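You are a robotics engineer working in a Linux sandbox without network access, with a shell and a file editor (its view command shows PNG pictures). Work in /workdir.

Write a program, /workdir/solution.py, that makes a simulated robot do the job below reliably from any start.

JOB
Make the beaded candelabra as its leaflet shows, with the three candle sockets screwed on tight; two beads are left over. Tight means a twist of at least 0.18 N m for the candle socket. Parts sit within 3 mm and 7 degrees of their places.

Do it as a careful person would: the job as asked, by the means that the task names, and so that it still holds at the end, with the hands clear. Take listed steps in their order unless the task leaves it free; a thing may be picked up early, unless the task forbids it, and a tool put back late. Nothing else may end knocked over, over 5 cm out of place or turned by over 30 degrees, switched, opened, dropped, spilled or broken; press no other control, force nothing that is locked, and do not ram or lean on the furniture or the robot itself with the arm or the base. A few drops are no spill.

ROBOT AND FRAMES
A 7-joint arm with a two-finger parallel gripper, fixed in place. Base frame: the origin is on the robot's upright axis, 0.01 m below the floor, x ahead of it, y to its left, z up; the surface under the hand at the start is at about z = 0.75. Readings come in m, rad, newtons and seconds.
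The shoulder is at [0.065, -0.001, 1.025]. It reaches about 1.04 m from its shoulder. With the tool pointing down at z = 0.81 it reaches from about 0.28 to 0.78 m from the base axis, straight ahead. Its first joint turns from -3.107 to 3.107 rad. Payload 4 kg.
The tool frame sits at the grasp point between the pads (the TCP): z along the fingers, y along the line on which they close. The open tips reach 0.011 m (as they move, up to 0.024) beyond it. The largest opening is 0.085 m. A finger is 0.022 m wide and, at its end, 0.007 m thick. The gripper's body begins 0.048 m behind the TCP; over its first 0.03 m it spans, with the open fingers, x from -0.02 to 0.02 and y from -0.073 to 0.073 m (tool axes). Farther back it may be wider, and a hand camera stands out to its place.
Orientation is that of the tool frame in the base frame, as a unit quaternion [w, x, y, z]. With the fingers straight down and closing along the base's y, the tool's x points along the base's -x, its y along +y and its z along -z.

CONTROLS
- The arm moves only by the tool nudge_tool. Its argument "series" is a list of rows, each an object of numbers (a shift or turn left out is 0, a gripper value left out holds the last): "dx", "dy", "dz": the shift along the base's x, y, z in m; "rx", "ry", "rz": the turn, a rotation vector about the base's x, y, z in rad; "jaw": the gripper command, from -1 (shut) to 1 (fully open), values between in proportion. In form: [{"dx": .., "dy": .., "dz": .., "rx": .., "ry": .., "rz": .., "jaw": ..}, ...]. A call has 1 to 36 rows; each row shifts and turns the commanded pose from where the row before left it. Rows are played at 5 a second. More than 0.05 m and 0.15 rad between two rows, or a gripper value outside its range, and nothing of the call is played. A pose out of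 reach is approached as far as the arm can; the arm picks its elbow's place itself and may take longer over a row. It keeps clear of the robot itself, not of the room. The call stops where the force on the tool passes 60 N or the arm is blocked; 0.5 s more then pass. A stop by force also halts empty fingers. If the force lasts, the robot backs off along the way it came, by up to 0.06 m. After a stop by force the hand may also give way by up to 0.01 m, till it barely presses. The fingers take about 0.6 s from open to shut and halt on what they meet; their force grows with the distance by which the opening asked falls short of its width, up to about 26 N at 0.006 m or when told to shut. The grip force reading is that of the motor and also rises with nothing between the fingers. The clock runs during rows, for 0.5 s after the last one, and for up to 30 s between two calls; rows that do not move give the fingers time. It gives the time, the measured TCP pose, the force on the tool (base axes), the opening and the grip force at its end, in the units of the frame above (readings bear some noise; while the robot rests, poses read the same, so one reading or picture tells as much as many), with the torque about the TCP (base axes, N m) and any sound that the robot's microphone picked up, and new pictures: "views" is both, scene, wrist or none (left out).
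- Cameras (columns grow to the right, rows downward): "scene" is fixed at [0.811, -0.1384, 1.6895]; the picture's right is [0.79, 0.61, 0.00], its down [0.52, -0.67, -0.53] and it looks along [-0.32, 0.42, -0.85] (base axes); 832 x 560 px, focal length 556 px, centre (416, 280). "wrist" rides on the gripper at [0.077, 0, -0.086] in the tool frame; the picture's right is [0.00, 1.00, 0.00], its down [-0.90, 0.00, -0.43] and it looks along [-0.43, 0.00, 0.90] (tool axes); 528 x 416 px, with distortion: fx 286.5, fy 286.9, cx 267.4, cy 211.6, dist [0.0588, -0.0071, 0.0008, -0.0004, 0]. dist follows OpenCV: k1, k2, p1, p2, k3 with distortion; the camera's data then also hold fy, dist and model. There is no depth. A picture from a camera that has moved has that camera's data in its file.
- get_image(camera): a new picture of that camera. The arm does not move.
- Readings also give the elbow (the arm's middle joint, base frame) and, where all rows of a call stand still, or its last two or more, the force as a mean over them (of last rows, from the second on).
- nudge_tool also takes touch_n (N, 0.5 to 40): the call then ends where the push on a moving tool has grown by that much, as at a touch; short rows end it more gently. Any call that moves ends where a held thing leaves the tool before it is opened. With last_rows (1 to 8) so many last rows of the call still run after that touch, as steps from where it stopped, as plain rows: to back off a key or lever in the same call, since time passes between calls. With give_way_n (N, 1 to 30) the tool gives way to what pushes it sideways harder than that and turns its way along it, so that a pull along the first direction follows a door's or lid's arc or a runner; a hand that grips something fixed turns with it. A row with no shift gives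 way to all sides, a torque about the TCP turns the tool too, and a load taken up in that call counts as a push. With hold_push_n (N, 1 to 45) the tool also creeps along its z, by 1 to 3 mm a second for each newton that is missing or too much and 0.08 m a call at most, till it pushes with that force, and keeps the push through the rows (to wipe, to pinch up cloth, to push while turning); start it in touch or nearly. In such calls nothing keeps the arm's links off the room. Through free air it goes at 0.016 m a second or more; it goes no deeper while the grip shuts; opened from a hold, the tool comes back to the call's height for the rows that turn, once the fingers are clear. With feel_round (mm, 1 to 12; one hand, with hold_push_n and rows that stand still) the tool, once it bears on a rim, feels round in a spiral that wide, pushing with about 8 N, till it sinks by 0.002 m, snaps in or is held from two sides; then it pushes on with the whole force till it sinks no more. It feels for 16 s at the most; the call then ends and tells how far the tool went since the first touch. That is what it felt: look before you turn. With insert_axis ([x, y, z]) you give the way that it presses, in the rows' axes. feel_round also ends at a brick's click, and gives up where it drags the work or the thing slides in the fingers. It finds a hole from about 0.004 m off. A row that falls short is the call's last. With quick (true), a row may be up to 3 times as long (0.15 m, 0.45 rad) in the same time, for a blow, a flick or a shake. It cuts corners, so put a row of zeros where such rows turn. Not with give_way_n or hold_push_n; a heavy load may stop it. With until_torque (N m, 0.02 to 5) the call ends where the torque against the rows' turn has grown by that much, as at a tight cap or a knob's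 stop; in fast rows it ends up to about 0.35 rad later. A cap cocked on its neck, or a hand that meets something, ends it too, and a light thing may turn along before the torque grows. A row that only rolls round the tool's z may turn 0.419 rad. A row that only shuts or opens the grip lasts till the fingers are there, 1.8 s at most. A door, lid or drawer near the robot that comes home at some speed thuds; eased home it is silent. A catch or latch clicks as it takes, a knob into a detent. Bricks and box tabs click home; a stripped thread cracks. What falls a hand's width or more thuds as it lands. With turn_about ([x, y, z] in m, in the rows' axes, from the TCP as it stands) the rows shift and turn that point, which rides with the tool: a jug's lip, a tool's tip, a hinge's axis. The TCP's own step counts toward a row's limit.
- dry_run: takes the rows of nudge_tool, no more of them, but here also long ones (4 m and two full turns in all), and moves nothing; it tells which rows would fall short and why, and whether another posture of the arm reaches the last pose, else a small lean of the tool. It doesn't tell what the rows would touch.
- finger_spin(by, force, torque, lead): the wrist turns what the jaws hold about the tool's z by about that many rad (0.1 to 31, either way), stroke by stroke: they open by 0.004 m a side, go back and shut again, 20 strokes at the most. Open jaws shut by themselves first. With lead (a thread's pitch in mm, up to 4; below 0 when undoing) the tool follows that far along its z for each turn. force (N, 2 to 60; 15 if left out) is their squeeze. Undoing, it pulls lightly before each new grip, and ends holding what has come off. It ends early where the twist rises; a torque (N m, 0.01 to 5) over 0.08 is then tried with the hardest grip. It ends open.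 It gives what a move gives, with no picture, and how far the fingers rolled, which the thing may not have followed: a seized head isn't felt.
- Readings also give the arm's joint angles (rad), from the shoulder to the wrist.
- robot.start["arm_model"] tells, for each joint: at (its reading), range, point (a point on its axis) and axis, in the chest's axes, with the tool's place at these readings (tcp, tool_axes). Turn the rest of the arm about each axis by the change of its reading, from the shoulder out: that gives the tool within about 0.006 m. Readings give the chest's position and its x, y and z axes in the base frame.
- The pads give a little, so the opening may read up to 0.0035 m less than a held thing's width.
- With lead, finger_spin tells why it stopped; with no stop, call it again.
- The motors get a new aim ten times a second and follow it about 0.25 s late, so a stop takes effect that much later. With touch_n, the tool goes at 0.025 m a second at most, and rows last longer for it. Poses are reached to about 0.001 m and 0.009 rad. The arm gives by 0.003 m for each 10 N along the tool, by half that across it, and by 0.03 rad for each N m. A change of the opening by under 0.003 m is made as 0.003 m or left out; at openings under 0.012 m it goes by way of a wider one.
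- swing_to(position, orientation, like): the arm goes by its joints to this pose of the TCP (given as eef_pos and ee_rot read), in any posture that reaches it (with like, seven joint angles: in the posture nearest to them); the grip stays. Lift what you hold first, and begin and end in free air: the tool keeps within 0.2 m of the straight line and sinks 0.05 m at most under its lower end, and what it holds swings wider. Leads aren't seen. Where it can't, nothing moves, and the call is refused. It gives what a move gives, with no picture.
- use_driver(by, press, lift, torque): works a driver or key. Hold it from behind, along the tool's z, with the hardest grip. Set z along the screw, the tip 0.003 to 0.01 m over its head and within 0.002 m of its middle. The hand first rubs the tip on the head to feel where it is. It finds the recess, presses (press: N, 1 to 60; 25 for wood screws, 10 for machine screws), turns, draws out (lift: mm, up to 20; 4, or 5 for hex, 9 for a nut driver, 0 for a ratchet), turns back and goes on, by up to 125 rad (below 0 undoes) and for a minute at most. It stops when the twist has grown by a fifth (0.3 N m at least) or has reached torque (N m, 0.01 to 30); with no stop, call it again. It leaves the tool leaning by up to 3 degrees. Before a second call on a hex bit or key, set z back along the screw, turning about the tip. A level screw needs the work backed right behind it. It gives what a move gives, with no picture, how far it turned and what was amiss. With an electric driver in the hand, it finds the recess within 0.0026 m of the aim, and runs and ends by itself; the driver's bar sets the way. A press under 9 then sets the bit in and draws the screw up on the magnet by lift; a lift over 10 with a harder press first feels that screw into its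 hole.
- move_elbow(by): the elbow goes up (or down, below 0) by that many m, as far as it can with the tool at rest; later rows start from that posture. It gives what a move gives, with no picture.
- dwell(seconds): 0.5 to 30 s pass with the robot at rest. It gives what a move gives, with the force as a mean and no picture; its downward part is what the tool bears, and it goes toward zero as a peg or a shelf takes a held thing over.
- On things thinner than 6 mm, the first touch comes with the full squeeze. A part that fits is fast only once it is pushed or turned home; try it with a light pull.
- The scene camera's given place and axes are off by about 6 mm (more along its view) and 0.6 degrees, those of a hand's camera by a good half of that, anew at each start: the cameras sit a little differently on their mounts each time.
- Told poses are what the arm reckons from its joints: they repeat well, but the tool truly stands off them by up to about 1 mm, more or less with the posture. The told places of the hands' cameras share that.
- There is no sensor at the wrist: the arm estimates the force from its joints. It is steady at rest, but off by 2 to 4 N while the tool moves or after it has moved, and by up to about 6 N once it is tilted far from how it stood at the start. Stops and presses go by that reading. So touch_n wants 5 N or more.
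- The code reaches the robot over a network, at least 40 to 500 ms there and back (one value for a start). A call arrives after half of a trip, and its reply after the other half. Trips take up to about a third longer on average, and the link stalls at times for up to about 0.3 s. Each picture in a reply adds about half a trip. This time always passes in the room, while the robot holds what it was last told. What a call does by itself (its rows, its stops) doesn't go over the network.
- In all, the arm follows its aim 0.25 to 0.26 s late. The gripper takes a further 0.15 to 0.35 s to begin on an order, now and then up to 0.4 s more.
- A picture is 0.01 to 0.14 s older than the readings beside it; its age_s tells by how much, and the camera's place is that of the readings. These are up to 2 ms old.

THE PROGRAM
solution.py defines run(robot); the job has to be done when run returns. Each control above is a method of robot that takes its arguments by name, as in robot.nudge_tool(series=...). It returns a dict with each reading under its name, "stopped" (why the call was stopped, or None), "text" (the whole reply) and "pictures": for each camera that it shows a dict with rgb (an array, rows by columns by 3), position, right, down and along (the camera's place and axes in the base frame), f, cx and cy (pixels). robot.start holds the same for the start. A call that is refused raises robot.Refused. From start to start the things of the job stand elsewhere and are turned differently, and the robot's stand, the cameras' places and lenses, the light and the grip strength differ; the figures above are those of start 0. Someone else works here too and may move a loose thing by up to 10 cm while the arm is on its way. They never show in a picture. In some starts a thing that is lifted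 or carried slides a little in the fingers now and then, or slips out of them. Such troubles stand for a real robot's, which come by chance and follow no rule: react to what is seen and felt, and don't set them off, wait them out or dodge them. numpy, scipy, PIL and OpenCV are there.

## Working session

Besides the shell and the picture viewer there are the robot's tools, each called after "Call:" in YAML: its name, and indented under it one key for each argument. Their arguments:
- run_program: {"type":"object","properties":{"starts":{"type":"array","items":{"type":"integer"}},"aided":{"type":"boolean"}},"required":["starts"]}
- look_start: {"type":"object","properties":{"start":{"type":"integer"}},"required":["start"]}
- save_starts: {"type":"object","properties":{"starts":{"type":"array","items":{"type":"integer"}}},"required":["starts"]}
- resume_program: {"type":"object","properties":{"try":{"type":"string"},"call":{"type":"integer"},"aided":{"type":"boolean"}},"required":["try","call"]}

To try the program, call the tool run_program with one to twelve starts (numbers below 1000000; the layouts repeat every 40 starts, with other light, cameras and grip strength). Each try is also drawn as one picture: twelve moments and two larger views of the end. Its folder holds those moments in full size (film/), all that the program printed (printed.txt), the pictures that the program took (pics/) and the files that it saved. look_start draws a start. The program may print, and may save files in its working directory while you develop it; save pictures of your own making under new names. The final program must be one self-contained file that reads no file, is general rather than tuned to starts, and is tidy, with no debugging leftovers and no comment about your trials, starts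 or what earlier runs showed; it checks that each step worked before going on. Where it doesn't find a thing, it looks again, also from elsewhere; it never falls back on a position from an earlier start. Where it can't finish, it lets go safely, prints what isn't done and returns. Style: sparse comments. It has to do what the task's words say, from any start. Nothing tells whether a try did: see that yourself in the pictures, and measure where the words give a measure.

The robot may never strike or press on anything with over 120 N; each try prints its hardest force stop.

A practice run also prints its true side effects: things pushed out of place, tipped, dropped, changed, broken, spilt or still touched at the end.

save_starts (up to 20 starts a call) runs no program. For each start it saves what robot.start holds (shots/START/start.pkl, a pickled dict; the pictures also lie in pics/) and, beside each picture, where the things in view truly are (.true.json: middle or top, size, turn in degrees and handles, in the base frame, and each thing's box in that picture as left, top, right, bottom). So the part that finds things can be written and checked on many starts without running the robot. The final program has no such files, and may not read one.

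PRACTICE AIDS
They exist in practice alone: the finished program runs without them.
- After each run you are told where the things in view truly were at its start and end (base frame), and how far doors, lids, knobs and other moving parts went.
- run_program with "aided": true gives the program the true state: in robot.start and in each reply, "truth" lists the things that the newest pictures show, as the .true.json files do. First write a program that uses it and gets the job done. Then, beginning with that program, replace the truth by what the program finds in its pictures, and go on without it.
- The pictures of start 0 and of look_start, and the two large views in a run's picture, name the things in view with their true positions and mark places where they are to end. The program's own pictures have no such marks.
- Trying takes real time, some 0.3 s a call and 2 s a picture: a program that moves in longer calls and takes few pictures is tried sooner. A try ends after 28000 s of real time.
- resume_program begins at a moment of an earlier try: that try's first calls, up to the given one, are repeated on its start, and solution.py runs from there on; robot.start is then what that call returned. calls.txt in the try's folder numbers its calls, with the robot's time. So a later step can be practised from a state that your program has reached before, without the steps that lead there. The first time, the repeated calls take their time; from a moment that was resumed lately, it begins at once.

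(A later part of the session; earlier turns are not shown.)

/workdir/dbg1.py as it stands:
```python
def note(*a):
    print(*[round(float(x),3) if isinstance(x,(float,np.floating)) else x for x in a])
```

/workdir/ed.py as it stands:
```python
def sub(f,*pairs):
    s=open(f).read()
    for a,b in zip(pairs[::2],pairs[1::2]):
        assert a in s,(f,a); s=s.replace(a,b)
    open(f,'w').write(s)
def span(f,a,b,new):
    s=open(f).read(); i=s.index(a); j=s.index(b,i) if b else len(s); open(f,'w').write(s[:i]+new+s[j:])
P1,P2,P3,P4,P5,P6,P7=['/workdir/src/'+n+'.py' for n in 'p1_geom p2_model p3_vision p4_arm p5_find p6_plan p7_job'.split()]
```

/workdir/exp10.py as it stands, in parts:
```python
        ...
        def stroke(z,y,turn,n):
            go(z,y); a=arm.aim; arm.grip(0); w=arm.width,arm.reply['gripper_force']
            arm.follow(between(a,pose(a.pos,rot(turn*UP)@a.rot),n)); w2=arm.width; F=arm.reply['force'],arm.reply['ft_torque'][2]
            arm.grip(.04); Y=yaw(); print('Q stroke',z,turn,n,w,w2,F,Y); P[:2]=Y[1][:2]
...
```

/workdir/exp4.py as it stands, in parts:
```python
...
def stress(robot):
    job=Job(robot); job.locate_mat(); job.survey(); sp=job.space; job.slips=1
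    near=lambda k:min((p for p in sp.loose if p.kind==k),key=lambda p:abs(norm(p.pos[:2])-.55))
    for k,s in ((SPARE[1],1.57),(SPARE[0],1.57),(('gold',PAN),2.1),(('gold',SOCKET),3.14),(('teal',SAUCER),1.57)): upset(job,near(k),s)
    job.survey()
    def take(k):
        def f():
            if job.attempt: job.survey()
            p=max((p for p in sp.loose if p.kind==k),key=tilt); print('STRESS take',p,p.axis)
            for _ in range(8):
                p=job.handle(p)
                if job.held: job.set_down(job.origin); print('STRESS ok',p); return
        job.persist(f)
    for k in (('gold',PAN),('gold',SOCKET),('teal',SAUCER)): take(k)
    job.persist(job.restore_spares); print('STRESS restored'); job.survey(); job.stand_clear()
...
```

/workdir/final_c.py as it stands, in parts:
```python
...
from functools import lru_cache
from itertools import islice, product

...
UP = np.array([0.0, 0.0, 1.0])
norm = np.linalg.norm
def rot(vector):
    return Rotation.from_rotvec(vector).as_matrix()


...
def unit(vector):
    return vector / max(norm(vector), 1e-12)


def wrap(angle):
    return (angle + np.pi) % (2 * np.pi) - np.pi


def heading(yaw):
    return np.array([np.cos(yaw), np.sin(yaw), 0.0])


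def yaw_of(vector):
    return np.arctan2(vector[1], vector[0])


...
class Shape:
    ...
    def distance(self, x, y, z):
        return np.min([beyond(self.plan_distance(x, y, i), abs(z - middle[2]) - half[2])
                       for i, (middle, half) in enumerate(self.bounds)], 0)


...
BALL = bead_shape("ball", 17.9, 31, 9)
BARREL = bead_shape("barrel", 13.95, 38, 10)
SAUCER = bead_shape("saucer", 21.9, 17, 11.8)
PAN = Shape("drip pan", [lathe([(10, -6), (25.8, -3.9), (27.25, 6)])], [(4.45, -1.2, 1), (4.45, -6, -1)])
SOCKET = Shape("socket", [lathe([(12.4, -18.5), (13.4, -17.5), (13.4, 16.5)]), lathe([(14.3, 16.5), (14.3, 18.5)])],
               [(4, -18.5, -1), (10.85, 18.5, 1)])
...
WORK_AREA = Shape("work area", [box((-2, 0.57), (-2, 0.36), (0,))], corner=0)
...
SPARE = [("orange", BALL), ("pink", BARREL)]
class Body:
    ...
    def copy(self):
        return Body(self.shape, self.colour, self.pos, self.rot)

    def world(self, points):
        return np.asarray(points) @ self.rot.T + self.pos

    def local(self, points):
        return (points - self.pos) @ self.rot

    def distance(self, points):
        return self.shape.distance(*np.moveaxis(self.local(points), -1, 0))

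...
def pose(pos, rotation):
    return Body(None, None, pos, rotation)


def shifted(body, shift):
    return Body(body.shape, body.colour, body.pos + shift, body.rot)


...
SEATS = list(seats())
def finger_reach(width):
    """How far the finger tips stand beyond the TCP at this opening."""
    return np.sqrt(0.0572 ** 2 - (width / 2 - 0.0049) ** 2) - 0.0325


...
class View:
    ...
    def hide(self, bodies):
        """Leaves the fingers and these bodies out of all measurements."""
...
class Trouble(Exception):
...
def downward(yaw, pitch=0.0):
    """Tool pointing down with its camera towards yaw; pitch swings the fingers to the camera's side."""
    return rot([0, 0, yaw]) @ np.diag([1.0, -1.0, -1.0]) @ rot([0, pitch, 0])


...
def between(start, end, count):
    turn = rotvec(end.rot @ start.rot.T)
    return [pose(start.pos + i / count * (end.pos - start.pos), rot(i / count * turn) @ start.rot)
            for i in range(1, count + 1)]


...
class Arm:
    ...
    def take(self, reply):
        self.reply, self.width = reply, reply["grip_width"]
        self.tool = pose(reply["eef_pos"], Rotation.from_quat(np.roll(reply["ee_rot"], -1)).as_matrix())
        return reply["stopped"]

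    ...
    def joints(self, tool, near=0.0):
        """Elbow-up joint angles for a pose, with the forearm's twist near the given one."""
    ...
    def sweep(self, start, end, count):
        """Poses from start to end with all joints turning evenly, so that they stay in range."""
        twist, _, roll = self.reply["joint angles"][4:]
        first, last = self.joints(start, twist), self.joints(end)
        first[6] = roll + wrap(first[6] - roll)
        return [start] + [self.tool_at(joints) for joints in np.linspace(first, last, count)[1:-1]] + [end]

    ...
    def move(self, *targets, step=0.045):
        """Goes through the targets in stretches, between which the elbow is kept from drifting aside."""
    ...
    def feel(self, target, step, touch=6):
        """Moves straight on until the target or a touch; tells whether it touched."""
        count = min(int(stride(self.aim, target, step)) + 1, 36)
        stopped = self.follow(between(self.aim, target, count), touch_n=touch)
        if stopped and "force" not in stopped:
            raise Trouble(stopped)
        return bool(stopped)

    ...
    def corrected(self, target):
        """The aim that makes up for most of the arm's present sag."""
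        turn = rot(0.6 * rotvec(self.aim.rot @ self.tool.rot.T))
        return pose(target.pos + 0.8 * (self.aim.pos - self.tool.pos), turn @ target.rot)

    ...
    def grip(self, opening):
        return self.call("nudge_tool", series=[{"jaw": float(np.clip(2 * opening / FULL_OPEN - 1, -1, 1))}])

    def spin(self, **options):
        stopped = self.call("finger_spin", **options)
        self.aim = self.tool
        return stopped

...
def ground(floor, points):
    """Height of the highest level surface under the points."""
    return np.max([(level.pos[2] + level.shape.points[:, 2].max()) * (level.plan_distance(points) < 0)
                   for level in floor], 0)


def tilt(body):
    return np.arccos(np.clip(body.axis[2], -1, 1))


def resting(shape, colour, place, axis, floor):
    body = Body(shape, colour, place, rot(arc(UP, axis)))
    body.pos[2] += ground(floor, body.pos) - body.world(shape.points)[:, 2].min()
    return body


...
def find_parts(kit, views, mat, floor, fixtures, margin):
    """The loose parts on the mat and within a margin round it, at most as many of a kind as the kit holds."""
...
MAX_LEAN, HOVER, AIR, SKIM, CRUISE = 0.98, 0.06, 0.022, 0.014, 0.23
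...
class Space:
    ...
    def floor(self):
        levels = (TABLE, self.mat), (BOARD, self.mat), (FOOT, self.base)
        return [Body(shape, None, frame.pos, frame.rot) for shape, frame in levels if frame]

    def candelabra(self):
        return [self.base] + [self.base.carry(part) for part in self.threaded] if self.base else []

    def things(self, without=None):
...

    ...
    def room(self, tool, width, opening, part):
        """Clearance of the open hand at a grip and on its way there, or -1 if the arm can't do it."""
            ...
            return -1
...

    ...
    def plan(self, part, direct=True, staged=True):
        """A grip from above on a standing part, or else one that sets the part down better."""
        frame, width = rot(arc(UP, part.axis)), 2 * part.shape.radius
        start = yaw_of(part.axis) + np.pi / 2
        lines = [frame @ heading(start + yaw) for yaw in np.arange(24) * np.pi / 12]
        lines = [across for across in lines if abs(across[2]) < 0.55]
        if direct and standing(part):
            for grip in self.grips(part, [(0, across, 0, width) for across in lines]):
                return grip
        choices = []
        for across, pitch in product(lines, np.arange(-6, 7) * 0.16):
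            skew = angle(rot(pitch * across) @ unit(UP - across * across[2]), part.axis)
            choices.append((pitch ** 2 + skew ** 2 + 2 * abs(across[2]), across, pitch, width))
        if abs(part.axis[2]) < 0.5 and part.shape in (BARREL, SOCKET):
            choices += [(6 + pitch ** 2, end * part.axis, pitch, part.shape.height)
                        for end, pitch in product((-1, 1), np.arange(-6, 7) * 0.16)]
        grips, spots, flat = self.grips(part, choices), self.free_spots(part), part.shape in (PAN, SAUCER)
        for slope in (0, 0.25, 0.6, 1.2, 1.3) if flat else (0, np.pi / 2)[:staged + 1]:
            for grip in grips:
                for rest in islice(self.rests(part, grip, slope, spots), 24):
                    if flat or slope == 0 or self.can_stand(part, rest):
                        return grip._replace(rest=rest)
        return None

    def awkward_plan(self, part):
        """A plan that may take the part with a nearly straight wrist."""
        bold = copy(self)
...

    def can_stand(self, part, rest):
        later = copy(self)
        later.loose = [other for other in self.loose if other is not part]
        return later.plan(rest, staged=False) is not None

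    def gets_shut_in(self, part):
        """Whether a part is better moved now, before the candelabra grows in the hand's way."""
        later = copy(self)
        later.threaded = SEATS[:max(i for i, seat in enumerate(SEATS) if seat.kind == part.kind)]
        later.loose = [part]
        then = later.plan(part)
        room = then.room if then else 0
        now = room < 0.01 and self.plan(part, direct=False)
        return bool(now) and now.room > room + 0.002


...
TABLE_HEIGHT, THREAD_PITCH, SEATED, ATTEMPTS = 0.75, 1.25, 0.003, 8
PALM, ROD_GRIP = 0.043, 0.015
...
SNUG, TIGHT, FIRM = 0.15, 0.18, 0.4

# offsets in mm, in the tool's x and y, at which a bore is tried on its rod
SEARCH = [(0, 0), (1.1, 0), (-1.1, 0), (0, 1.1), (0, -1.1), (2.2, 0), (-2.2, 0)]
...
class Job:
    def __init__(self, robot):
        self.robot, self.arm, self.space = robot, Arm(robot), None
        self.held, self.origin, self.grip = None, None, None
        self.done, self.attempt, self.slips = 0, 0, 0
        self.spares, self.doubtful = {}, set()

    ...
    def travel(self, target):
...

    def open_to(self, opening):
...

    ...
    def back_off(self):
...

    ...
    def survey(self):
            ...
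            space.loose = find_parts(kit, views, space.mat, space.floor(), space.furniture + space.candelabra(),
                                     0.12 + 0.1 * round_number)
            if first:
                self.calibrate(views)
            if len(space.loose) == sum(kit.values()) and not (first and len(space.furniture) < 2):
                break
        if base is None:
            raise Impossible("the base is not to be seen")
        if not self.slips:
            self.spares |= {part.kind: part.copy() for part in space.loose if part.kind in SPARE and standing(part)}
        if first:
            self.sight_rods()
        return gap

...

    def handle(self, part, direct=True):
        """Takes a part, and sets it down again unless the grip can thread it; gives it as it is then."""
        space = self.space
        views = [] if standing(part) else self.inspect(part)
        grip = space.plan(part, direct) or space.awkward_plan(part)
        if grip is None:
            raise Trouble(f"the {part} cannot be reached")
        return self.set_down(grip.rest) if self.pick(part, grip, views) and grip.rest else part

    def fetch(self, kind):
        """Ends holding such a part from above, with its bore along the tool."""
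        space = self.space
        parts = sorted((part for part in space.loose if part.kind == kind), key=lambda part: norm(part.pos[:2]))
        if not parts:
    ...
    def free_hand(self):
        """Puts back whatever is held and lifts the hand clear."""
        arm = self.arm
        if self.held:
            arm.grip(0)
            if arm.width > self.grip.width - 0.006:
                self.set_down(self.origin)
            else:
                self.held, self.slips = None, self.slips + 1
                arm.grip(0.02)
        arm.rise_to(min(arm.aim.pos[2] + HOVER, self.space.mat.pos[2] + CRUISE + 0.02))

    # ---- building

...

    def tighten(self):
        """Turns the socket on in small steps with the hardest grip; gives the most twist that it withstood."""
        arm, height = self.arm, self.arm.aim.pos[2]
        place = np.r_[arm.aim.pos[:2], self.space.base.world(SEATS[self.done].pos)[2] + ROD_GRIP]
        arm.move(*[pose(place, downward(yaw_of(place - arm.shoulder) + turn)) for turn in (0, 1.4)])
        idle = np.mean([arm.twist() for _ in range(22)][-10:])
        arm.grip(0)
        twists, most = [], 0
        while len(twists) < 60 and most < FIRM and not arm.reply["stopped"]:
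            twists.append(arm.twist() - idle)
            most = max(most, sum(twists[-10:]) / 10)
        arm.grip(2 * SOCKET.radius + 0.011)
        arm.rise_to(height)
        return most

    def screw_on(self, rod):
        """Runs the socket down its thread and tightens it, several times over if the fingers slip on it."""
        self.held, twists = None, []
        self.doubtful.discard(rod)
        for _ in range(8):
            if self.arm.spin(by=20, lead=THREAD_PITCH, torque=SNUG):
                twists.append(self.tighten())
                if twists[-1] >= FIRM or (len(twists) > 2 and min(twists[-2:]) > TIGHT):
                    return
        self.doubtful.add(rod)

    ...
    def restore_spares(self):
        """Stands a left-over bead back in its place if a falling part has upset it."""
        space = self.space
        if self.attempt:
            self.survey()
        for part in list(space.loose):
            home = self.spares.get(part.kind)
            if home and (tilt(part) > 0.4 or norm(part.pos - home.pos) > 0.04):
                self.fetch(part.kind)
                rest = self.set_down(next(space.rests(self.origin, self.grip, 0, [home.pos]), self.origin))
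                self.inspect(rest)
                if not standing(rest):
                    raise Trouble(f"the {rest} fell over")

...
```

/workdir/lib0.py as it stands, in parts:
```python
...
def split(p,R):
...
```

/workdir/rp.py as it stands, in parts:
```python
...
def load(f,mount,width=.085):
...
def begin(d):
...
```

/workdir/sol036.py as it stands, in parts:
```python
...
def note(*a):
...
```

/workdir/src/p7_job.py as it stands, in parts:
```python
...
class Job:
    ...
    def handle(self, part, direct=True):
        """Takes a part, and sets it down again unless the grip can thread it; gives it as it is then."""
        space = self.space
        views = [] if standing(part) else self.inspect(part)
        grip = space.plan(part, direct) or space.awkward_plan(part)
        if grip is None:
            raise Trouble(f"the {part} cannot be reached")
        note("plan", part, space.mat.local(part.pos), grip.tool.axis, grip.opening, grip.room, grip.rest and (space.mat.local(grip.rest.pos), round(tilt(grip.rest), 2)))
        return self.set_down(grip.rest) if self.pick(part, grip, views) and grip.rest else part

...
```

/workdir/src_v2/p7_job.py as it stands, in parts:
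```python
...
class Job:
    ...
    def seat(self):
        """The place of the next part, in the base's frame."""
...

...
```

```bash
cd /workdir && cat > solution.py <<'EOF'
def run(robot):
    print(robot.start["text"][:1300])
    print({k: v for k, v in robot.start.items() if k not in ("text", "pictures", "arm_model")})
    r = robot.nudge_tool(series=[{"dx": 0.0}], views="both")
    print(r["text"][:700])
EOF
```

```text
(no output)
```

Call:
resume_program:
  try: "037_start5140"
  call: 713

```text
start 5140: the program ran to its end; ended at 1495 s after 1 calls; force stops 0; side effects: candle cup is still touched; picture: runs/038_start5140/film.png
truly, at the start (base frame, m): teal saucer bead middle [0.491, 0.192, 0.757], turned -149.0 degrees; pink ball bead middle [0.595, 0.033, 0.764], turned -85.0 degrees; cream barrel bead middle [0.352, 0.143, 0.767], turned -82.0 degrees; drip pan middle [0.617, -0.331, 0.754], turned -74.0 degrees; purple barrel bead middle [0.396, 0.201, 0.767], turned -30.0 degrees; cream saucer bead middle [0.355, 0.089, 0.757], turned -85.0 degrees; teal ball bead middle [0.586, 0.107, 0.764], turned -85.0 degrees; pink saucer bead middle [0.495, 0.107, 0.757], turned -177.0 degrees; cream ball bead middle [0.533, 0.025, 0.764], turned -139.0 degrees; drip pan middle [0.547, -0.5, 0.754], turned -152.0 degrees; teal saucer bead middle [0.432, 0.094, 0.757], turned -85.0 degrees; pink ball bead middle [0.58, 0.184, 0.764], turned -85.0 degrees; cream barrel bead middle [0.39, 0.012, 0.767], turned -176.0 degrees; drip pan middle [0.429, -0.334, 0.754], turned -10.0 degrees; candle socket middle [0.708, -0.392, 0.752], turned -18.0 degrees; candle socket middle [0.366, -0.235, 0.762], turned 103.0 degrees
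truly, at the end (base frame, m): pink ball bead middle [0.532, -0.071, 0.803], turned 173.0 degrees; cream barrel bead middle [0.531, -0.071, 0.838], turned -78.0 degrees; drip pan middle [0.546, -0.24, 0.863], turned -25.0 degrees; cream saucer bead middle [0.539, -0.155, 0.817], turned 177.0 degrees; teal ball bead middle [0.538, -0.155, 0.841], turned 174.0 degrees; pink saucer bead middle [0.539, -0.155, 0.866], turned 72.0 degrees; drip pan middle [0.538, -0.155, 0.912], turned -89.0 degrees; teal saucer bead middle [0.531, -0.071, 0.779], turned -105.0 degrees; drip pan middle [0.531, -0.071, 0.863], turned 49.0 degrees; candle socket middle [0.538, -0.155, 0.934], turned 8.0 degrees; candle socket middle [0.531, -0.071, 0.881], turned -91.0 degrees; candle socket middle [0.546, -0.24, 0.881], turned 137.0 degrees; candelabra base middle [0.539, -0.155, 0.836], turned -85.0 degrees; grey project board middle [0.494, -0.159, 0.743], turned -85.0 degrees; pink barrel bead middle [0.376, -0.078, 0.767], turned -85.0 degrees; orange ball bead middle [0.441, 0.021, 0.764], turned -85.0 degrees
t: 1494.3
eef_pos: [0.538, -0.1553, 0.949]
ee_rot: [0.0, 0.564, 0.826, 0.0]
force: [1.9, 2.0, -0.9]
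ft_torque: [-0.45, -0.06, -0.31]
grip_width: 0.0264
gripper_force: 44.2
joint angles: [0.337, 1.285, 1.976, 1.482, -1.299, 1.984, -3.079]
elbow: [0.447, 0.1212, 1.1379]
chest position: [0.0, 0.0001, 1.0248]
chest axes: [[1.0, 0.0, -0.0001], [0.0, 1.0, 0.0], [0.0001, 0.0, 1.0]]
fingers rolled: 3.246
strokes: 7
stopped: the arm has no room for the strokes
{'stopped': 'the arm has no room for the strokes', 't': 1494.3, 'eef_pos': [0.538, -0.1553, 0.949], 'ee_rot': [0.0, 0.564, 0.826, 0.0], 'force': [1.9, 2.0, -0.9], 'ft_torque': [-0.45, -0.06, -0.31], 'grip_width': 0.0264, 'gripper_force': 44.2, 'joint angles': [0.337, 1.285, 1.976, 1.482, -1.299, 1.984, -3.079], 'elbow': [0.447, 0.1212, 1.1379], 'chest position': [0.0, 0.0001, 1.0248], 'chest axes': [[1.0, 0.0, -0.0001], [0.0, 1.0, 0.0], [0.0001, 0.0, 1.0]], 'fingers rolled': 3.246, 'strokes': 7}
t: 1495.1
eef_pos: [0.538, -0.1553, 0.949]
ee_rot: [0.0, 0.564, 0.826, 0.0]
force: [1.4, 2.0, -0.3]
mean force: [1.52, 1.99, 0.0]
ft_torque: [-0.45, -0.11, -0.24]
grip_width: 0.0264
gripper_force: 44.0
joint angles: [0.319, 1.328, 2.039, 1.48, -1.346, 2.046, -3.065]
elbow: [0.4539, 0.115, 1.12]
joints allow a turn about the tool's z of: [0.0, -6.283]
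chest position: [0.0, 0.0001, 1.0248]
chest axes: [[1.0, 0.0, -0.0001], [0.0, 1.0, 0.0], [0.0001, 0.0, 1.0]]
```

```bash
cd /workdir && cp final_c.py solution.py && ls runs/038*/pics
```

```text
772_scene.json
772_scene.png
772_wrist.json
772_wrist.png
```

```bash
cd /workdir && cat > t36.py <<'EOF'
import pickle,glob,numpy as np,collections
np.set_printoptions(precision=2,suppress=True,linewidth=200)
R=[];C=collections.Counter()
for f in sorted(glob.glob('runs/02[6-9]*/log.pkl')+glob.glob('runs/03*/log.pkl')):
    log=pickle.load(open(f,'rb'))
    for i,(n,k,l) in enumerate(log):
        if n=='finger_spin' and isinstance(l,dict):
            a,b=np.array(log[i-1][2]['joint angles']),np.array(l['joint angles'])
            C[(k['by']>0,l['stopped'],l['grip_width']>0.033)]+=1
            R.append((abs(b[2]-a[2]),f[5:18],i,a[[2,4,6]],b[[2,4,6]],l.get('fingers rolled'),l.get('strokes')))
print(len(R)); print(*C.items(),sep='\n')
for r in sorted(R,key=lambda r:-r[0])[:12]: print(*r[1:])
EOF
python t36.py
cat > solution.py <<'EOF'
def run(robot):
    def show(n, r):
        print(n, r["t"], r["eef_pos"], r["force"], r["grip_width"], r["gripper_force"], r["joint angles"], r["stopped"], [l for l in r["text"].split("\n") if "reach" in l or "body" in l])
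    show("open", robot.nudge_tool(series=[{"jaw": -0.07}]))
    show("elbow", robot.move_elbow(by=0.2))
    show("roll", robot.nudge_tool(series=[{"rz": -0.14}] * 8))
    show("elbow", robot.move_elbow(by=0.2))
    show("elbow", robot.move_elbow(by=0.2))
    show("rise", robot.nudge_tool(series=[{"dz": 0.02}] * 3))
EOF
```

```text
166
((True, 'the twist at the wrist rose to the torque asked for', True), 105)
((True, None, True), 61)
029_start28/l 373 [-0.29  0.17  0.6 ] [ 1.23 -0.78 -3.06] 17.104 6
027_start28/l 332 [-0.23  0.15  0.63] [ 1.22 -0.78 -3.06] 17.104 6
029_start32/l 398 [-0.43  0.28  0.5 ] [ 1.   -0.66 -3.07] 16.93 6
027_start35/l 879 [-0.34  0.2   0.62] [ 1.05 -0.64 -3.06] 16.93 6
029_start35/l 963 [-0.24  0.14  0.65] [ 1.06 -0.66 -3.06] 16.93 6
036_start4152 478 [-0.33  0.22  0.56] [ 0.97 -0.65 -3.06] 16.93 6
027_start35/l 424 [-0.34  0.23  0.43] [ 0.92 -0.64 -3.06] 16.755 6
029_start32/l 632 [-0.09  0.04 -0.69] [ 1.13 -0.66 -3.06] 15.533 6
027_start39/l 633 [-0.05  0.04 -0.5 ] [ 1.11 -0.65 -3.06] 15.708 6
029_start28/l 1141 [ 0.21 -0.1  -0.54] [ 1.37 -0.78 -3.06] 15.708 6
027_start28/l 680 [ 0.22 -0.1  -0.53] [ 1.35 -0.77 -3.06] 15.708 6
029_start35/l 351 [-0.14  0.09  0.53] [ 0.94 -0.65 -3.06] 16.755 6
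```

Call:
resume_program:
  try: "037_start5140"
  call: 713

```text
start 5140: the program ran to its end; ended at 1500 s after 6 calls; force stops 0; side effects: none; picture: runs/039_start5140/film.png
truly, at the start (base frame, m): teal saucer bead middle [0.491, 0.192, 0.757], turned -149.0 degrees; pink ball bead middle [0.595, 0.033, 0.764], turned -85.0 degrees; cream barrel bead middle [0.352, 0.143, 0.767], turned -82.0 degrees; drip pan middle [0.617, -0.331, 0.754], turned -74.0 degrees; purple barrel bead middle [0.396, 0.201, 0.767], turned -30.0 degrees; cream saucer bead middle [0.355, 0.089, 0.757], turned -85.0 degrees; teal ball bead middle [0.586, 0.107, 0.764], turned -85.0 degrees; pink saucer bead middle [0.495, 0.107, 0.757], turned -177.0 degrees; cream ball bead middle [0.533, 0.025, 0.764], turned -139.0 degrees; drip pan middle [0.547, -0.5, 0.754], turned -152.0 degrees; teal saucer bead middle [0.432, 0.094, 0.757], turned -85.0 degrees; pink ball bead middle [0.58, 0.184, 0.764], turned -85.0 degrees; cream barrel bead middle [0.39, 0.012, 0.767], turned -176.0 degrees; drip pan middle [0.429, -0.334, 0.754], turned -10.0 degrees; candle socket middle [0.708, -0.392, 0.752], turned -18.0 degrees; candle socket middle [0.366, -0.235, 0.762], turned 103.0 degrees
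truly, at the end (base frame, m): pink ball bead middle [0.532, -0.071, 0.803], turned 173.0 degrees; cream barrel bead middle [0.532, -0.071, 0.838], turned -78.0 degrees; drip pan middle [0.547, -0.24, 0.863], turned -25.0 degrees; cream saucer bead middle [0.539, -0.155, 0.817], turned 177.0 degrees; teal ball bead middle [0.539, -0.155, 0.841], turned 174.0 degrees; pink saucer bead middle [0.539, -0.155, 0.865], turned 72.0 degrees; drip pan middle [0.539, -0.155, 0.912], turned -89.0 degrees; teal saucer bead middle [0.531, -0.071, 0.779], turned -105.0 degrees; pink ball bead middle [0.547, -0.24, 0.803], turned 159.0 degrees; cream barrel bead middle [0.547, -0.24, 0.838], turned 105.0 degrees; drip pan middle [0.532, -0.071, 0.863], turned 49.0 degrees; candle socket middle [0.539, -0.155, 0.934], turned 8.0 degrees; candle socket middle [0.531, -0.071, 0.881], turned -91.0 degrees; candle socket middle [0.546, -0.24, 0.881], turned 137.0 degrees; candelabra base middle [0.539, -0.155, 0.836], turned -85.0 degrees; grey project board middle [0.494, -0.159, 0.743], turned -85.0 degrees
open 1495.6 [0.5369, -0.1556, 0.9487] [-1.1, 2.1, -0.3] 0.0396 0.0 [0.319, 1.328, 2.039, 1.484, -1.344, 2.046, -3.061] None []
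elbow 1496.5 [0.5369, -0.1556, 0.9487] [-1.1, 2.1, -0.3] 0.0396 0.0 [0.319, 1.328, 2.039, 1.484, -1.344, 2.046, -3.061] None ['out of reach, approached as far as the arm can: row 1']
roll 1497.3 [0.5369, -0.1557, 0.9487] [-1.1, 2.1, -0.4] 0.0396 0.0 [0.319, 1.328, 2.039, 1.484, -1.344, 2.046, -3.061] None ['out of reach, approached as far as the arm can: row 1 (row 1: joint 6, 7 at its end (1 is at the shoulder); short by 0.001 m and 0.14 rad)']
elbow 1498.2 [0.5369, -0.1557, 0.9487] [-1.0, 2.1, -0.4] 0.0396 0.0 [0.319, 1.328, 2.039, 1.484, -1.344, 2.046, -3.061] None ['out of reach, approached as far as the arm can: row 1']
elbow 1499.1 [0.5369, -0.1556, 0.9487] [-1.1, 2.1, -0.4] 0.0396 0.1 [0.319, 1.328, 2.039, 1.484, -1.344, 2.046, -3.061] None ['out of reach, approached as far as the arm can: row 1']
rise 1500.0 [0.5355, -0.1567, 0.9676] [-0.8, 1.4, -1.2] 0.0396 0.1 [0.312, 1.292, 2.046, 1.461, -1.321, 2.058, -3.061] None ['out of reach, approached as far as the arm can: row 2 (row 2: joint 6, 7 at its end (1 is at the shoulder); short by 0.021 m and 0.0 rad)']
```

```bash
cd /workdir && cp final_c.py solution.py
```

```text
(no output)
```

```bash
cd /workdir && cp -r src src_v6 && cat > e42.py <<'EOF'
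from ed import *
sub(P4,'''        self.reply, self.width = reply, reply["grip_width"]
''','''        self.reply, self.width, self.roll = reply, reply["grip_width"], reply["joint angles"][6]
''','''        twist, _, roll = self.reply["joint angles"][4:]
        first, last = self.joints(start, twist), self.joints(end)
        first[6] = roll + wrap(first[6] - roll)
''','''        first, last = self.joints(start, self.reply["joint angles"][4]), self.joints(end)
        first[6] = self.roll + wrap(first[6] - self.roll)
''')
sub(P7,'''# offsets in mm''','''# the wrist's roll in rad at the two ends of a stroke, clear of its limits
WOUND, UNWOUND = 1.4, -2.6

# offsets in mm''',
'''                arm.grip(0.02)
''','''                arm.grip(0.02)
        elif arm.reply["gripper_force"] > 5:
            arm.grip(arm.width + 0.012)
''',
'''    def tighten(self):
''','''    def wind_back(self, height):
        """Opens the hand and turns it back round the socket, ready for a stroke."""
        arm = self.arm
        place = np.r_[arm.aim.pos[:2], height]
        self.open_to(2 * SOCKET.radius + 0.012)
        arm.move(*[pose(place, downward(yaw_of(place - arm.shoulder) + roll))
                   for roll in np.linspace(arm.roll, WOUND, 4)[1:]])

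    def tighten(self):
''','''        place = np.r_[arm.aim.pos[:2], self.space.base.world(SEATS[self.done].pos)[2] + ROD_GRIP]
        arm.move(*[pose(place, downward(yaw_of(place - arm.shoulder) + turn)) for turn in (0, 1.4)])
''','''        self.wind_back(self.space.base.world(SEATS[self.done].pos)[2] + ROD_GRIP)
''')
span(P7,'        self.held, twists = None, []','        self.doubtful.add(rod)','''        arm, self.held, twists = self.arm, None, []
        self.doubtful.discard(rod)
        for _ in range(16):
            if arm.spin(by=max(arm.roll - UNWOUND, 0.1), lead=THREAD_PITCH, torque=SNUG):
                twists.append(self.tighten())
                note("twists", np.array(twists))
                if twists[-1] >= FIRM or (len(twists) > 2 and min(twists[-2:]) > TIGHT):
                    return
            else:
                self.wind_back(arm.aim.pos[2])
''')
EOF
python e42.py
cat > t37.py <<'EOF'
import time
exec(open('rp.py').read())
F,m,sp=begin('runs/037_start5426'); mat=sp.mat
P=np.array([json.load(open(f[:-3]+'json'))['position'] for f in F])
i=[i for i in range(2,len(F)-11) if norm(P[i:i+3]-P[2:5],axis=1).max()<0.04][-1]
V=[load(f,m) for f in F[i:i+12]]
sp.threaded=SEATS[:8]
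for v in V: v.hide(sp.candelabra()[1:])
sp.loose=find_parts(Counter([s.kind for s in SEATS[8:]]+SPARE),V,mat,sp.floor(),sp.furniture+sp.candelabra(),.12)
class R: start=pickle.load(open('shots/26/start.pkl','rb'))
arm=Arm(R); arm.area=Body(WORK_AREA,None,mat.pos,mat.rot); sp.arm=arm; sp.easy=True
part=[p for p in sp.loose if p.kind==('cream',BARREL)][0]
if __name__=='__main__':
  for p in sp.loose: print(p,p.pos,p.axis,round(norm(p.pos-part.pos),3))
  t=time.time(); print(sp.plan(part),time.time()-t)
  near=sorted([p for p in sp.loose if p is not part],key=lambda p:norm(p.pos-part.pos))
  for out in ([near[0]],[near[1]],near[:2],near):
    s=copy(sp); s.loose=[p for p in sp.loose if p not in out]; t=time.time(); g=s.plan(part) or s.awkward_plan(part)
    print([str(o) for o in out][:3],g and (g.tool.axis,g.room,tilt(g.rest)),time.time()-t)
  for o in near[:2]: g=sp.plan(o,False); print(o,g and (g.tool.axis,g.room))
  cv2.imwrite('v/a.png',np.hstack([V[k].rgb[...,::-1] for k in (7,8,10)]))
EOF
export OMP_NUM_THREADS=1 OPENBLAS_NUM_THREADS=1; python t37.py | tail -20
```

```text
    gold drip pan 0.896 [0.3   0.177 0.002] [ 0.389 -0.036  0.921] 3
    cream barrel 0.774 [-0.155  0.015  0.014] [ 0.12  -0.992  0.03 ] 1
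pink saucer [0.528 0.185 0.762] [0. 0. 1.] 0.107
orange ball [0.446 0.115 0.77 ] [-0. -0.  1.] 0.06
gold socket [ 0.422 -0.23   0.767] [-0.819 -0.574  0.014] 0.322
gold socket [ 0.325 -0.307  0.767] [-0.786  0.618 -0.007] 0.426
pink barrel [0.367 0.027 0.772] [0. 0. 1.] 0.141
gold socket [ 0.511 -0.394  0.772] [ 0. -0.  1.] 0.477
gold drip pan [ 0.628 -0.382  0.755] [ 0.389 -0.036  0.921] 0.483
cream ball [0.523 0.109 0.77 ] [-0.  0.  1.] 0.037
gold drip pan [ 0.543 -0.265  0.76 ] [ 0. -0.  1.] 0.351
gold drip pan [ 0.422 -0.346  0.76 ] [ 0. -0.  1.] 0.435
cream barrel [0.497 0.083 0.767] [ 0.12  -0.992  0.03 ] 0.0
None 0.6372578144073486
['cream ball'] (array([ 0.019, -0.158, -0.987]), 0.006984011666072861, 1.5808263043880493) 3.3053910732269287
['orange ball'] None 1.2864575386047363
['cream ball', 'orange ball'] (array([ 0.019, -0.158, -0.987]), 0.014464054012885984, 1.5808263043880493) 3.498452663421631
['cream ball', 'orange ball', 'pink saucer'] (array([ 0.019, -0.158, -0.987]), 0.014464054012885984, 1.5808263043880493) 4.1858978271484375
cream ball (array([ 0., -0., -1.]), 0.013980247639777243)
orange ball (array([-0., -0., -1.]), 0.017690694995094784)
```

View /workdir/v/a.png

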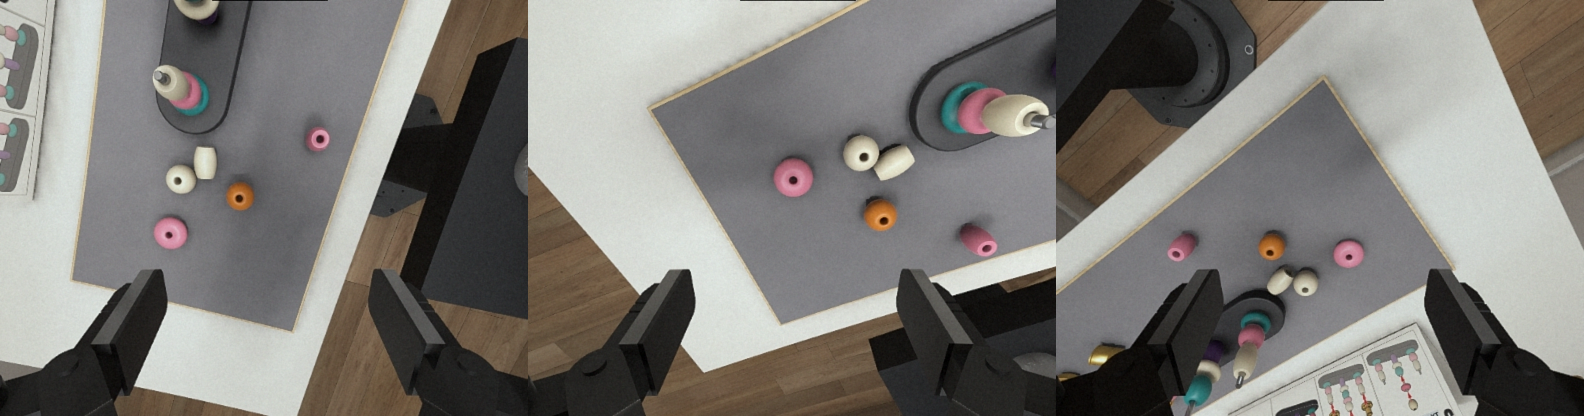

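```bash
cd /workdir && cat > e43.py <<'EOF'
from ed import *
span(P6,'    def can_stand(','    def gets_shut_in(','''    def without(self, *parts):
        later = copy(self)
        later.loose = [other for other in self.loose if other not in parts]
        return later

    def blocker(self, part):
        """A loose neighbour that keeps the hand from the part and can be moved; a left-over bead only at need."""
        near = [other for other in self.loose if other is not part and norm(other.pos - part.pos) < 0.1]
        near.sort(key=lambda other: (other.kind in SPARE, norm(other.pos - part.pos)))
        for group in (*combinations(near, 1), *combinations(near, 2)):
            if self.without(*group).plan(part):
                for other in group:
                    if self.plan(other, direct=False):
                        return other
        return None

''')
sub(P6,'self.can_stand(part, rest)','self.without(part).plan(rest, staged=False)')
sub(P1,'from itertools import islice, product','from itertools import combinations, islice, product')
sub(P7,'''        if grip is None:
            raise Trouble(f"the {part} cannot be reached")
''','''        if grip is None:
            blocker = space.blocker(part) if direct else None
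            if blocker is None:
                raise Trouble(f"the {part} cannot be reached")
            self.upset |= blocker.kind in SPARE
            self.handle(blocker, direct=False)
            return part
''','self.done, self.attempt, self.slips = 0, 0, 0','self.done, self.attempt, self.upset = 0, 0, False',
'if not self.slips:','if not self.upset:','self.held, self.slips = None, self.slips + 1','self.held, self.upset = None, True',
'if a falling part has upset it.','if it has been knocked over or moved aside.')
sub('exp4.py','job.slips=1','job.upset=True')
EOF
python e43.py
cat > t38.py <<'EOF'
import io,contextlib
with contextlib.redirect_stdout(io.StringIO()):
    __name__='x'; exec(open('t37.py').read())
    blk=sp.blocker(part)
    F,m,s0=begin('runs/037_start5426')
print('blocker',blk)
rng=np.random.default_rng(int(sys.argv[1])); C=Counter(); t0=time.time(); bad=[]
while time.time()-t0<float(sys.argv[2]):
    k=rng.integers(17); seat=SEATS[k]; loose=list(s0.loose)
    for s in SEATS[:k+1]: loose.remove(min((p for p in loose if p.kind==s.kind),key=lambda p:norm(p.pos[:2])))
    sp.loose=loose; sp.threaded=SEATS[:k]
    mode=rng.choice(['base','part']); other=sp.base if mode=='base' else loose[rng.integers(len(loose))]
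    axis=UP if seat.shape in(PAN,SAUCER) or rng.random()<.15 else heading(rng.uniform(0,6.28))
    if seat.shape is BALL and axis[2]==0: axis=unit(axis+UP*rng.uniform(0,1.2))
    d=heading(rng.uniform(0,6.28)); c=other.world([rng.uniform(-.085,.085),0,0]) if mode=='base' else other.pos
    for r in np.arange(.02,.25,.002):
        p=resting(seat.shape,seat.colour,c+r*d,axis,sp.floor()[:2])
        if min(b.distance(p.world(p.shape.points)).min() for b in sp.things())>0.0005: break
    sp.loose=loose+[p]; t=time.time()
    res='plan' if sp.plan(p) or sp.awkward_plan(p) else 'blocker' if sp.blocker(p) else 'NONE'
    C[(str(mode),res)]+=1
    if res=='NONE': print(mode,k,p,sp.base.local(p.pos),p.axis@sp.base.rot,round(time.time()-t,1),flush=True)
print(sorted(C.items()))
EOF
export OMP_NUM_THREADS=1 OPENBLAS_NUM_THREADS=1; (python t38.py 1 300 > o1.txt 2>&1 &); python t38.py 2 300 > o2.txt 2>&1; sleep 20; cat o1.txt o2.txt
```

```text
blocker cream ball
base 16 gold socket [-0.027 -0.065  0.014] [0.852 0.523 0.   ] 0.3
base 16 gold socket [0.011 0.063 0.014] [-0.879  0.477 -0.   ] 0.3
base 8 cream barrel [0.05  0.064 0.013] [0.724 0.69  0.   ] 0.4
base 0 purple barrel [ 0.074 -0.064  0.013] [0.611 0.792 0.   ] 0.5
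base 0 purple barrel [-0.107 -0.06   0.013] [-0.893 -0.45  -0.   ] 1.3
base 6 teal ball [ 0.051 -0.061  0.017] [ 0.478 -0.537  0.695] 0.4
part 11 gold drip pan [ 0.117  0.124 -0.005] [-0.  0.  1.] 1.0
base 4 pink ball [0.039 0.061 0.017] [-0.545  0.468  0.695] 0.5
base 8 cream barrel [-0.023 -0.06   0.013] [-0.917  0.399 -0.   ] 0.3
base 14 gold socket [ 0.097 -0.063  0.014] [-0.631 -0.776 -0.   ] 0.5
base 8 cream barrel [-0.11  -0.056  0.013] [-0.978 -0.208 -0.   ] 0.7
base 16 gold socket [-0.09  -0.055  0.014] [-0.99   0.144 -0.   ] 0.7
base 3 cream saucer [ 0.004 -0.064  0.008] [-0.  0.  1.] 1.0
part 13 gold drip pan [ 0.116  0.126 -0.005] [-0.  0.  1.] 0.9
base 8 cream barrel [ 0.04  -0.062  0.013] [-0.8    0.601 -0.   ] 0.3
base 7 cream barrel [-0.124 -0.049  0.013] [0.994 0.108 0.   ] 0.7
part 12 gold socket [0.063 0.068 0.014] [-0.627  0.779 -0.   ] 2.4
part 15 gold drip pan [ 0.109  0.128 -0.005] [-0.  0.  1.] 1.0
base 16 gold socket [-0.122 -0.054  0.014] [-0.189  0.982 -0.   ] 0.5
base 5 pink ball [ 0.004 -0.06   0.017] [-0.76  -0.364  0.538] 0.2
base 6 teal ball [ 0.004 -0.061  0.017] [-0.612 -0.573  0.545] 0.3
part 15 gold drip pan [ 0.072  0.131 -0.005] [-0.  0.  1.] 1.0
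part 15 gold drip pan [ 0.117  0.124 -0.005] [-0.  0.  1.] 0.9
base 15 gold drip pan [ 0.075  0.13  -0.005] [-0.  0.  1.] 1.0
base 16 gold socket [-0.076 -0.063  0.014] [0.944 0.329 0.   ] 0.5
base 4 pink ball [-0.039  0.061  0.017] [0.991 0.092 0.093] 0.2
base 7 cream barrel [0.134 0.039 0.013] [ 0.991 -0.131  0.   ] 0.7
base 11 gold drip pan [ 0.073  0.131 -0.005] [-0.  0.  1.] 1.0
base 4 pink ball [ 0.047 -0.061  0.017] [ 0.861 -0.509  0.007] 0.2
part 1 teal saucer [-0.048 -0.033  0.008] [-0.  0.  1.] 0.7
base 2 teal saucer [ 0.112  0.122 -0.002] [-0.  0.  1.] 0.9
base 0 purple barrel [ 0.003 -0.062  0.013] [0.806 0.591 0.   ] 0.3
base 0 purple barrel [-0.146 -0.009  0.013] [ 0.421  0.907 -0.   ] 1.1
base 5 pink ball [ 0.014 -0.062  0.017] [-0.832 -0.253  0.493] 0.2
base 7 cream barrel [-0.003  0.057  0.013] [-0.975 -0.22  -0.   ] 0.4
base 16 gold socket [-0.007 -0.064  0.014] [-0.882  0.472 -0.   ] 0.3
base 4 pink ball [ 0.019 -0.06   0.017] [-0.57  -0.306  0.763] 0.3
base 16 gold socket [-0.043 -0.057  0.014] [ 0.998 -0.062  0.   ] 0.4
part 14 gold socket [0.098 0.126 0.004] [ 0.211  0.977 -0.   ] 0.5
base 7 cream barrel [-0.03   0.058  0.013] [-0.969 -0.248 -0.   ] 0.3
base 15 gold drip pan [-0.063 -0.07   0.005] [-0.  0.  1.] 2.3
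[(('base', 'NONE'), 33), (('base', 'blocker'), 5), (('base', 'plan'), 111), (('part', 'NONE'), 8), (('part', 'blocker'), 11), (('part', 'plan'), 119)]
blocker cream ball
base 14 gold socket [-0.03   0.062  0.014] [0.893 0.449 0.   ] 0.3
base 16 gold socket [ 0.024 -0.061  0.014] [-0.924 -0.383 -0.   ] 0.3
part 11 gold drip pan [ 0.065  0.132 -0.005] [-0.  0.  1.] 1.0
base 0 purple barrel [0.138 0.035 0.013] [-0.269 -0.963  0.   ] 0.8
base 9 pink saucer [ 0.1    0.123 -0.002] [-0.  0.  1.] 1.0
base 16 gold socket [-0.049  0.062  0.014] [ 0.964 -0.265  0.   ] 0.5
base 14 gold socket [0.048 0.067 0.014] [ 0.476 -0.88   0.   ] 0.8
part 1 teal saucer [-0.376 -0.025 -0.002] [-0.  0.  1.] 0.8
base 16 gold socket [-0.06  -0.062  0.014] [-0.952  0.305 -0.   ] 0.5
base 15 gold drip pan [ 0.08   0.13  -0.005] [-0.  0.  1.] 1.0
base 12 gold socket [ 0.071 -0.066  0.014] [-0.339  0.941 -0.   ] 1.1
base 2 teal saucer [ 0.002 -0.064  0.008] [-0.  0.  1.] 1.0
base 7 cream barrel [-0.052 -0.057  0.018] [-0.  0.  1.] 0.8
base 0 purple barrel [ 0.117 -0.053  0.013] [ 0.997 -0.073  0.   ] 0.4
base 11 gold drip pan [ 0.078  0.13  -0.005] [-0.  0.  1.] 1.0
part 7 cream barrel [0.147 0.019 0.013] [-0.821  0.571 -0.   ] 0.8
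base 14 gold socket [-0.061  0.065  0.014] [ 0.767 -0.642  0.   ] 0.3
base 14 gold socket [-0.053 -0.06   0.014] [-0.979 -0.204 -0.   ] 0.4
base 0 purple barrel [ 0.03  -0.059  0.013] [-0.97   0.243 -0.   ] 0.3
base 14 gold socket [0.004 0.062 0.014] [ 0.976 -0.218  0.   ] 0.7
base 13 gold drip pan [ 0.074  0.13  -0.005] [-0.  0.  1.] 1.0
base 0 purple barrel [-0.04  -0.065  0.013] [ 0.499 -0.867  0.   ] 0.6
part 3 cream saucer [ 0.055  0.123 -0.002] [-0.  0.  1.] 1.0
base 16 gold socket [ 0.014 -0.066  0.014] [0.777 0.63  0.   ] 0.3
base 9 pink saucer [-0.066 -0.065  0.008] [-0.  0.  1.] 1.5
base 14 gold socket [-0.096 -0.063  0.014] [-0.905 -0.425 -0.   ] 1.1
base 8 cream barrel [ 0.083 -0.061  0.013] [-0.85   0.526 -0.   ] 0.4
base 0 purple barrel [-0.062  0.058  0.013] [ 0.975 -0.223  0.   ] 0.3
base 8 cream barrel [ 0.052 -0.059  0.013] [-0.931 -0.366 -0.   ] 0.3
base 2 teal saucer [-0.055 -0.064  0.008] [-0.  0.  1.] 1.4
base 7 cream barrel [ 0.006 -0.064  0.013] [0.646 0.763 0.   ] 0.3
part 13 gold drip pan [ 0.1    0.129 -0.005] [-0.  0.  1.] 1.0
base 12 gold socket [-0.076 -0.065  0.014] [-0.817 -0.576 -0.   ] 0.6
base 12 gold socket [-0.105  0.064  0.014] [ 0.818 -0.575  0.   ] 0.4
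base 8 cream barrel [0.122 0.05  0.013] [-0.982 -0.186 -0.   ] 0.7
base 14 gold socket [-0.1   -0.056  0.014] [-0.889  0.458 -0.   ] 0.7
base 16 gold socket [-0.016 -0.065  0.014] [ 0.297  0.955 -0.   ] 0.6
part 13 gold drip pan [ 0.113  0.126 -0.005] [-0.  0.  1.] 1.0
base 8 cream barrel [0.145 0.008 0.013] [-0.461 -0.887 -0.   ] 0.7
base 7 cream barrel [ 0.145 -0.013  0.013] [-0.372  0.928 -0.   ] 0.7
base 8 cream barrel [-0.042 -0.064  0.013] [ 0.62  -0.784  0.   ] 0.3
[(('base', 'NONE'), 35), (('base', 'blocker'), 9), (('base', 'plan'), 104), (('part', 'NONE'), 6), (('part', 'blocker'), 12), (('part', 'plan'), 118)]
```

```bash
cd /workdir && cat > e44.py <<'EOF'
from ed import *
sub(P6,'''    def gets_shut_in(''','''    def shove(self, part):
        """The two ends of a short level stroke with which the shut fingers push a part out of a tight spot."""
        others, options = self.things(part), []
        height = max(part.pos[2] - 0.003, ground(self.floor(), part.pos) + 0.004) + finger_reach(0)
        for yaw, turn, lean in product(np.arange(24) * np.pi / 12, np.arange(4) * np.pi / 2, (0, -0.35, 0.35)):
            way, rotation = heading(yaw), rot(lean * self.base.rot[:, 0]) @ downward(yaw + turn)
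            behind = np.min((part.world(part.shape.points) - part.pos) @ way) - 0.016
            tip = np.r_[part.pos[:2], height - finger_reach(0)] + behind * way
            start = pose(tip - finger_reach(0) * rotation[:, 2], rotation)
            gain = min(body.distance(part.pos + 0.03 * way) for body in others)
            options.append((gain - 0.005 * abs(lean), start, shifted(start, 0.04 * way)))
        for _, start, end in sorted(options, key=lambda option: -option[0]):
            if self.room(start, 0, 0, None) > 0.002 and all(self.room(tool, 0, 0, part) > 0.002
                                                            for tool in between(start, end, 3)):
                return start, end
        raise Trouble(f"the {part} cannot be reached")

    def gets_shut_in(''','''ground(self.floor(), part.pos) + 0.004) + finger_reach(0)''','''ground(self.floor(), part.pos) + 0.005)''','height - finger_reach(0)] + behind','height] + behind')
span(P7,'''            blocker = space.blocker(part) if direct''','''        note("plan"''','''            self.make_room(part)
            return part
''')
sub(P7,'''    def handle(self''','''    def make_room(self, part):
        """Moves a neighbour out of the hand's way, or else pushes the part itself clear."""
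        arm, self.upset = self.arm, True
        blocker = self.space.blocker(part)
        if blocker:
            self.handle(blocker, direct=False)
            return
        start, end = self.space.shove(part)
        note("shove", part, start.axis, end.pos - start.pos)
        arm.grip(0)
        self.travel(shifted(start, -HOVER * start.axis))
        if not arm.feel(arm.corrected(start), 0.005, touch=8):
            arm.feel(arm.corrected(end), 0.003, touch=8)
        self.back_off()
        raise Trouble(f"the {part} had to be pushed clear")

    def handle(self''')
sub('t38.py',"    C[(str(mode),res)]+=1\n","""    if res=='NONE':
        try: a,b=sp.shove(p); res='shove'; print('  shove',p,sp.base.local(p.pos)[:2],unit(b.pos-a.pos)@sp.base.rot,round(time.time()-t,1)) if C[(str(mode),res)]<6 else 0
        except Trouble: pass
    C[(str(mode),res)]+=1
""")
EOF
python e44.py
export OMP_NUM_THREADS=1 OPENBLAS_NUM_THREADS=1; (python t38.py 1 200 > o1.txt 2>&1 &); python t38.py 2 200 > o2.txt 2>&1; sleep 10; cat o1.txt o2.txt
```

```text
blocker cream ball
base 16 gold socket [-0.027 -0.065  0.014] [0.852 0.523 0.   ] 1.2
  shove gold socket [0.011 0.063] [-0.981  0.196 -0.   ] 0.5
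  shove cream barrel [0.05  0.064] [-0.981  0.196 -0.   ] 0.6
  shove purple barrel [ 0.074 -0.064] [ 0.981 -0.196  0.   ] 0.6
  shove purple barrel [-0.107 -0.06 ] [-0.981  0.196 -0.   ] 1.4
  shove teal ball [ 0.051 -0.061] [0.947 0.321 0.   ] 0.6
part 11 gold drip pan [ 0.117  0.124 -0.005] [-0.  0.  1.] 1.3
  shove pink ball [0.039 0.061] [0.998 0.065 0.   ] 0.7
base 8 cream barrel [-0.023 -0.06   0.013] [-0.917  0.399 -0.   ] 1.1
base 14 gold socket [ 0.097 -0.063  0.014] [-0.631 -0.776 -0.   ] 1.4
base 8 cream barrel [-0.11  -0.056  0.013] [-0.978 -0.208 -0.   ] 2.0
base 16 gold socket [-0.09  -0.055  0.014] [-0.99   0.144 -0.   ] 1.5
part 13 gold drip pan [ 0.116  0.126 -0.005] [-0.  0.  1.] 1.4
  shove gold socket [0.063 0.068] [ 0.897 -0.443  0.   ] 2.8
part 15 gold drip pan [ 0.109  0.128 -0.005] [-0.  0.  1.] 1.6
base 16 gold socket [-0.122 -0.054  0.014] [-0.189  0.982 -0.   ] 1.8
base 5 pink ball [ 0.004 -0.06   0.017] [-0.76  -0.364  0.538] 1.2
base 6 teal ball [ 0.004 -0.061  0.017] [-0.612 -0.573  0.545] 1.3
  shove gold drip pan [0.072 0.131] [-0.998 -0.065 -0.   ] 1.1
part 15 gold drip pan [ 0.117  0.124 -0.005] [-0.  0.  1.] 1.6
base 15 gold drip pan [ 0.075  0.13  -0.005] [-0.  0.  1.] 1.7
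base 16 gold socket [-0.076 -0.063  0.014] [0.944 0.329 0.   ] 1.6
[(('base', 'NONE'), 10), (('base', 'blocker'), 3), (('base', 'plan'), 81), (('base', 'shove'), 12), (('part', 'NONE'), 4), (('part', 'blocker'), 6), (('part', 'plan'), 82), (('part', 'shove'), 2)]
blocker cream ball
  shove gold socket [-0.03   0.062] [-0.981  0.196 -0.   ] 0.5
base 16 gold socket [ 0.024 -0.061  0.014] [-0.924 -0.383 -0.   ] 1.2
  shove gold drip pan [0.065 0.132] [-0.998 -0.065 -0.   ] 1.0
  shove purple barrel [0.138 0.035] [-0.555  0.832 -0.   ] 0.9
base 9 pink saucer [ 0.1    0.123 -0.002] [-0.  0.  1.] 1.4
  shove gold socket [-0.049  0.062] [-0.981  0.196 -0.   ] 0.6
  shove gold socket [0.048 0.067] [-0.981  0.196 -0.   ] 0.8
part 1 teal saucer [-0.376 -0.025 -0.002] [-0.  0.  1.] 1.7
base 16 gold socket [-0.06  -0.062  0.014] [-0.952  0.305 -0.   ] 1.3
base 15 gold drip pan [ 0.08   0.13  -0.005] [-0.  0.  1.] 1.4
  shove gold socket [ 0.071 -0.066] [0.832 0.555 0.   ] 1.5
  shove teal saucer [ 0.002 -0.064] [ 0.981 -0.196  0.   ] 1.1
base 7 cream barrel [-0.052 -0.057  0.018] [-0.  0.  1.] 1.6
base 11 gold drip pan [ 0.078  0.13  -0.005] [-0.  0.  1.] 1.6
  shove cream barrel [0.147 0.019] [ 0.321 -0.947  0.   ] 0.8
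base 14 gold socket [-0.053 -0.06   0.014] [-0.979 -0.204 -0.   ] 1.4
base 13 gold drip pan [ 0.074  0.13  -0.005] [-0.  0.  1.] 1.6
part 3 cream saucer [ 0.055  0.123 -0.002] [-0.  0.  1.] 1.6
base 16 gold socket [ 0.014 -0.066  0.014] [0.777 0.63  0.   ] 1.5
base 14 gold socket [-0.096 -0.063  0.014] [-0.905 -0.425 -0.   ] 2.3
base 7 cream barrel [ 0.006 -0.064  0.013] [0.646 0.763 0.   ] 1.4
[(('base', 'NONE'), 11), (('base', 'blocker'), 8), (('base', 'plan'), 66), (('base', 'shove'), 16), (('part', 'NONE'), 2), (('part', 'blocker'), 8), (('part', 'plan'), 84), (('part', 'shove'), 2)]
```

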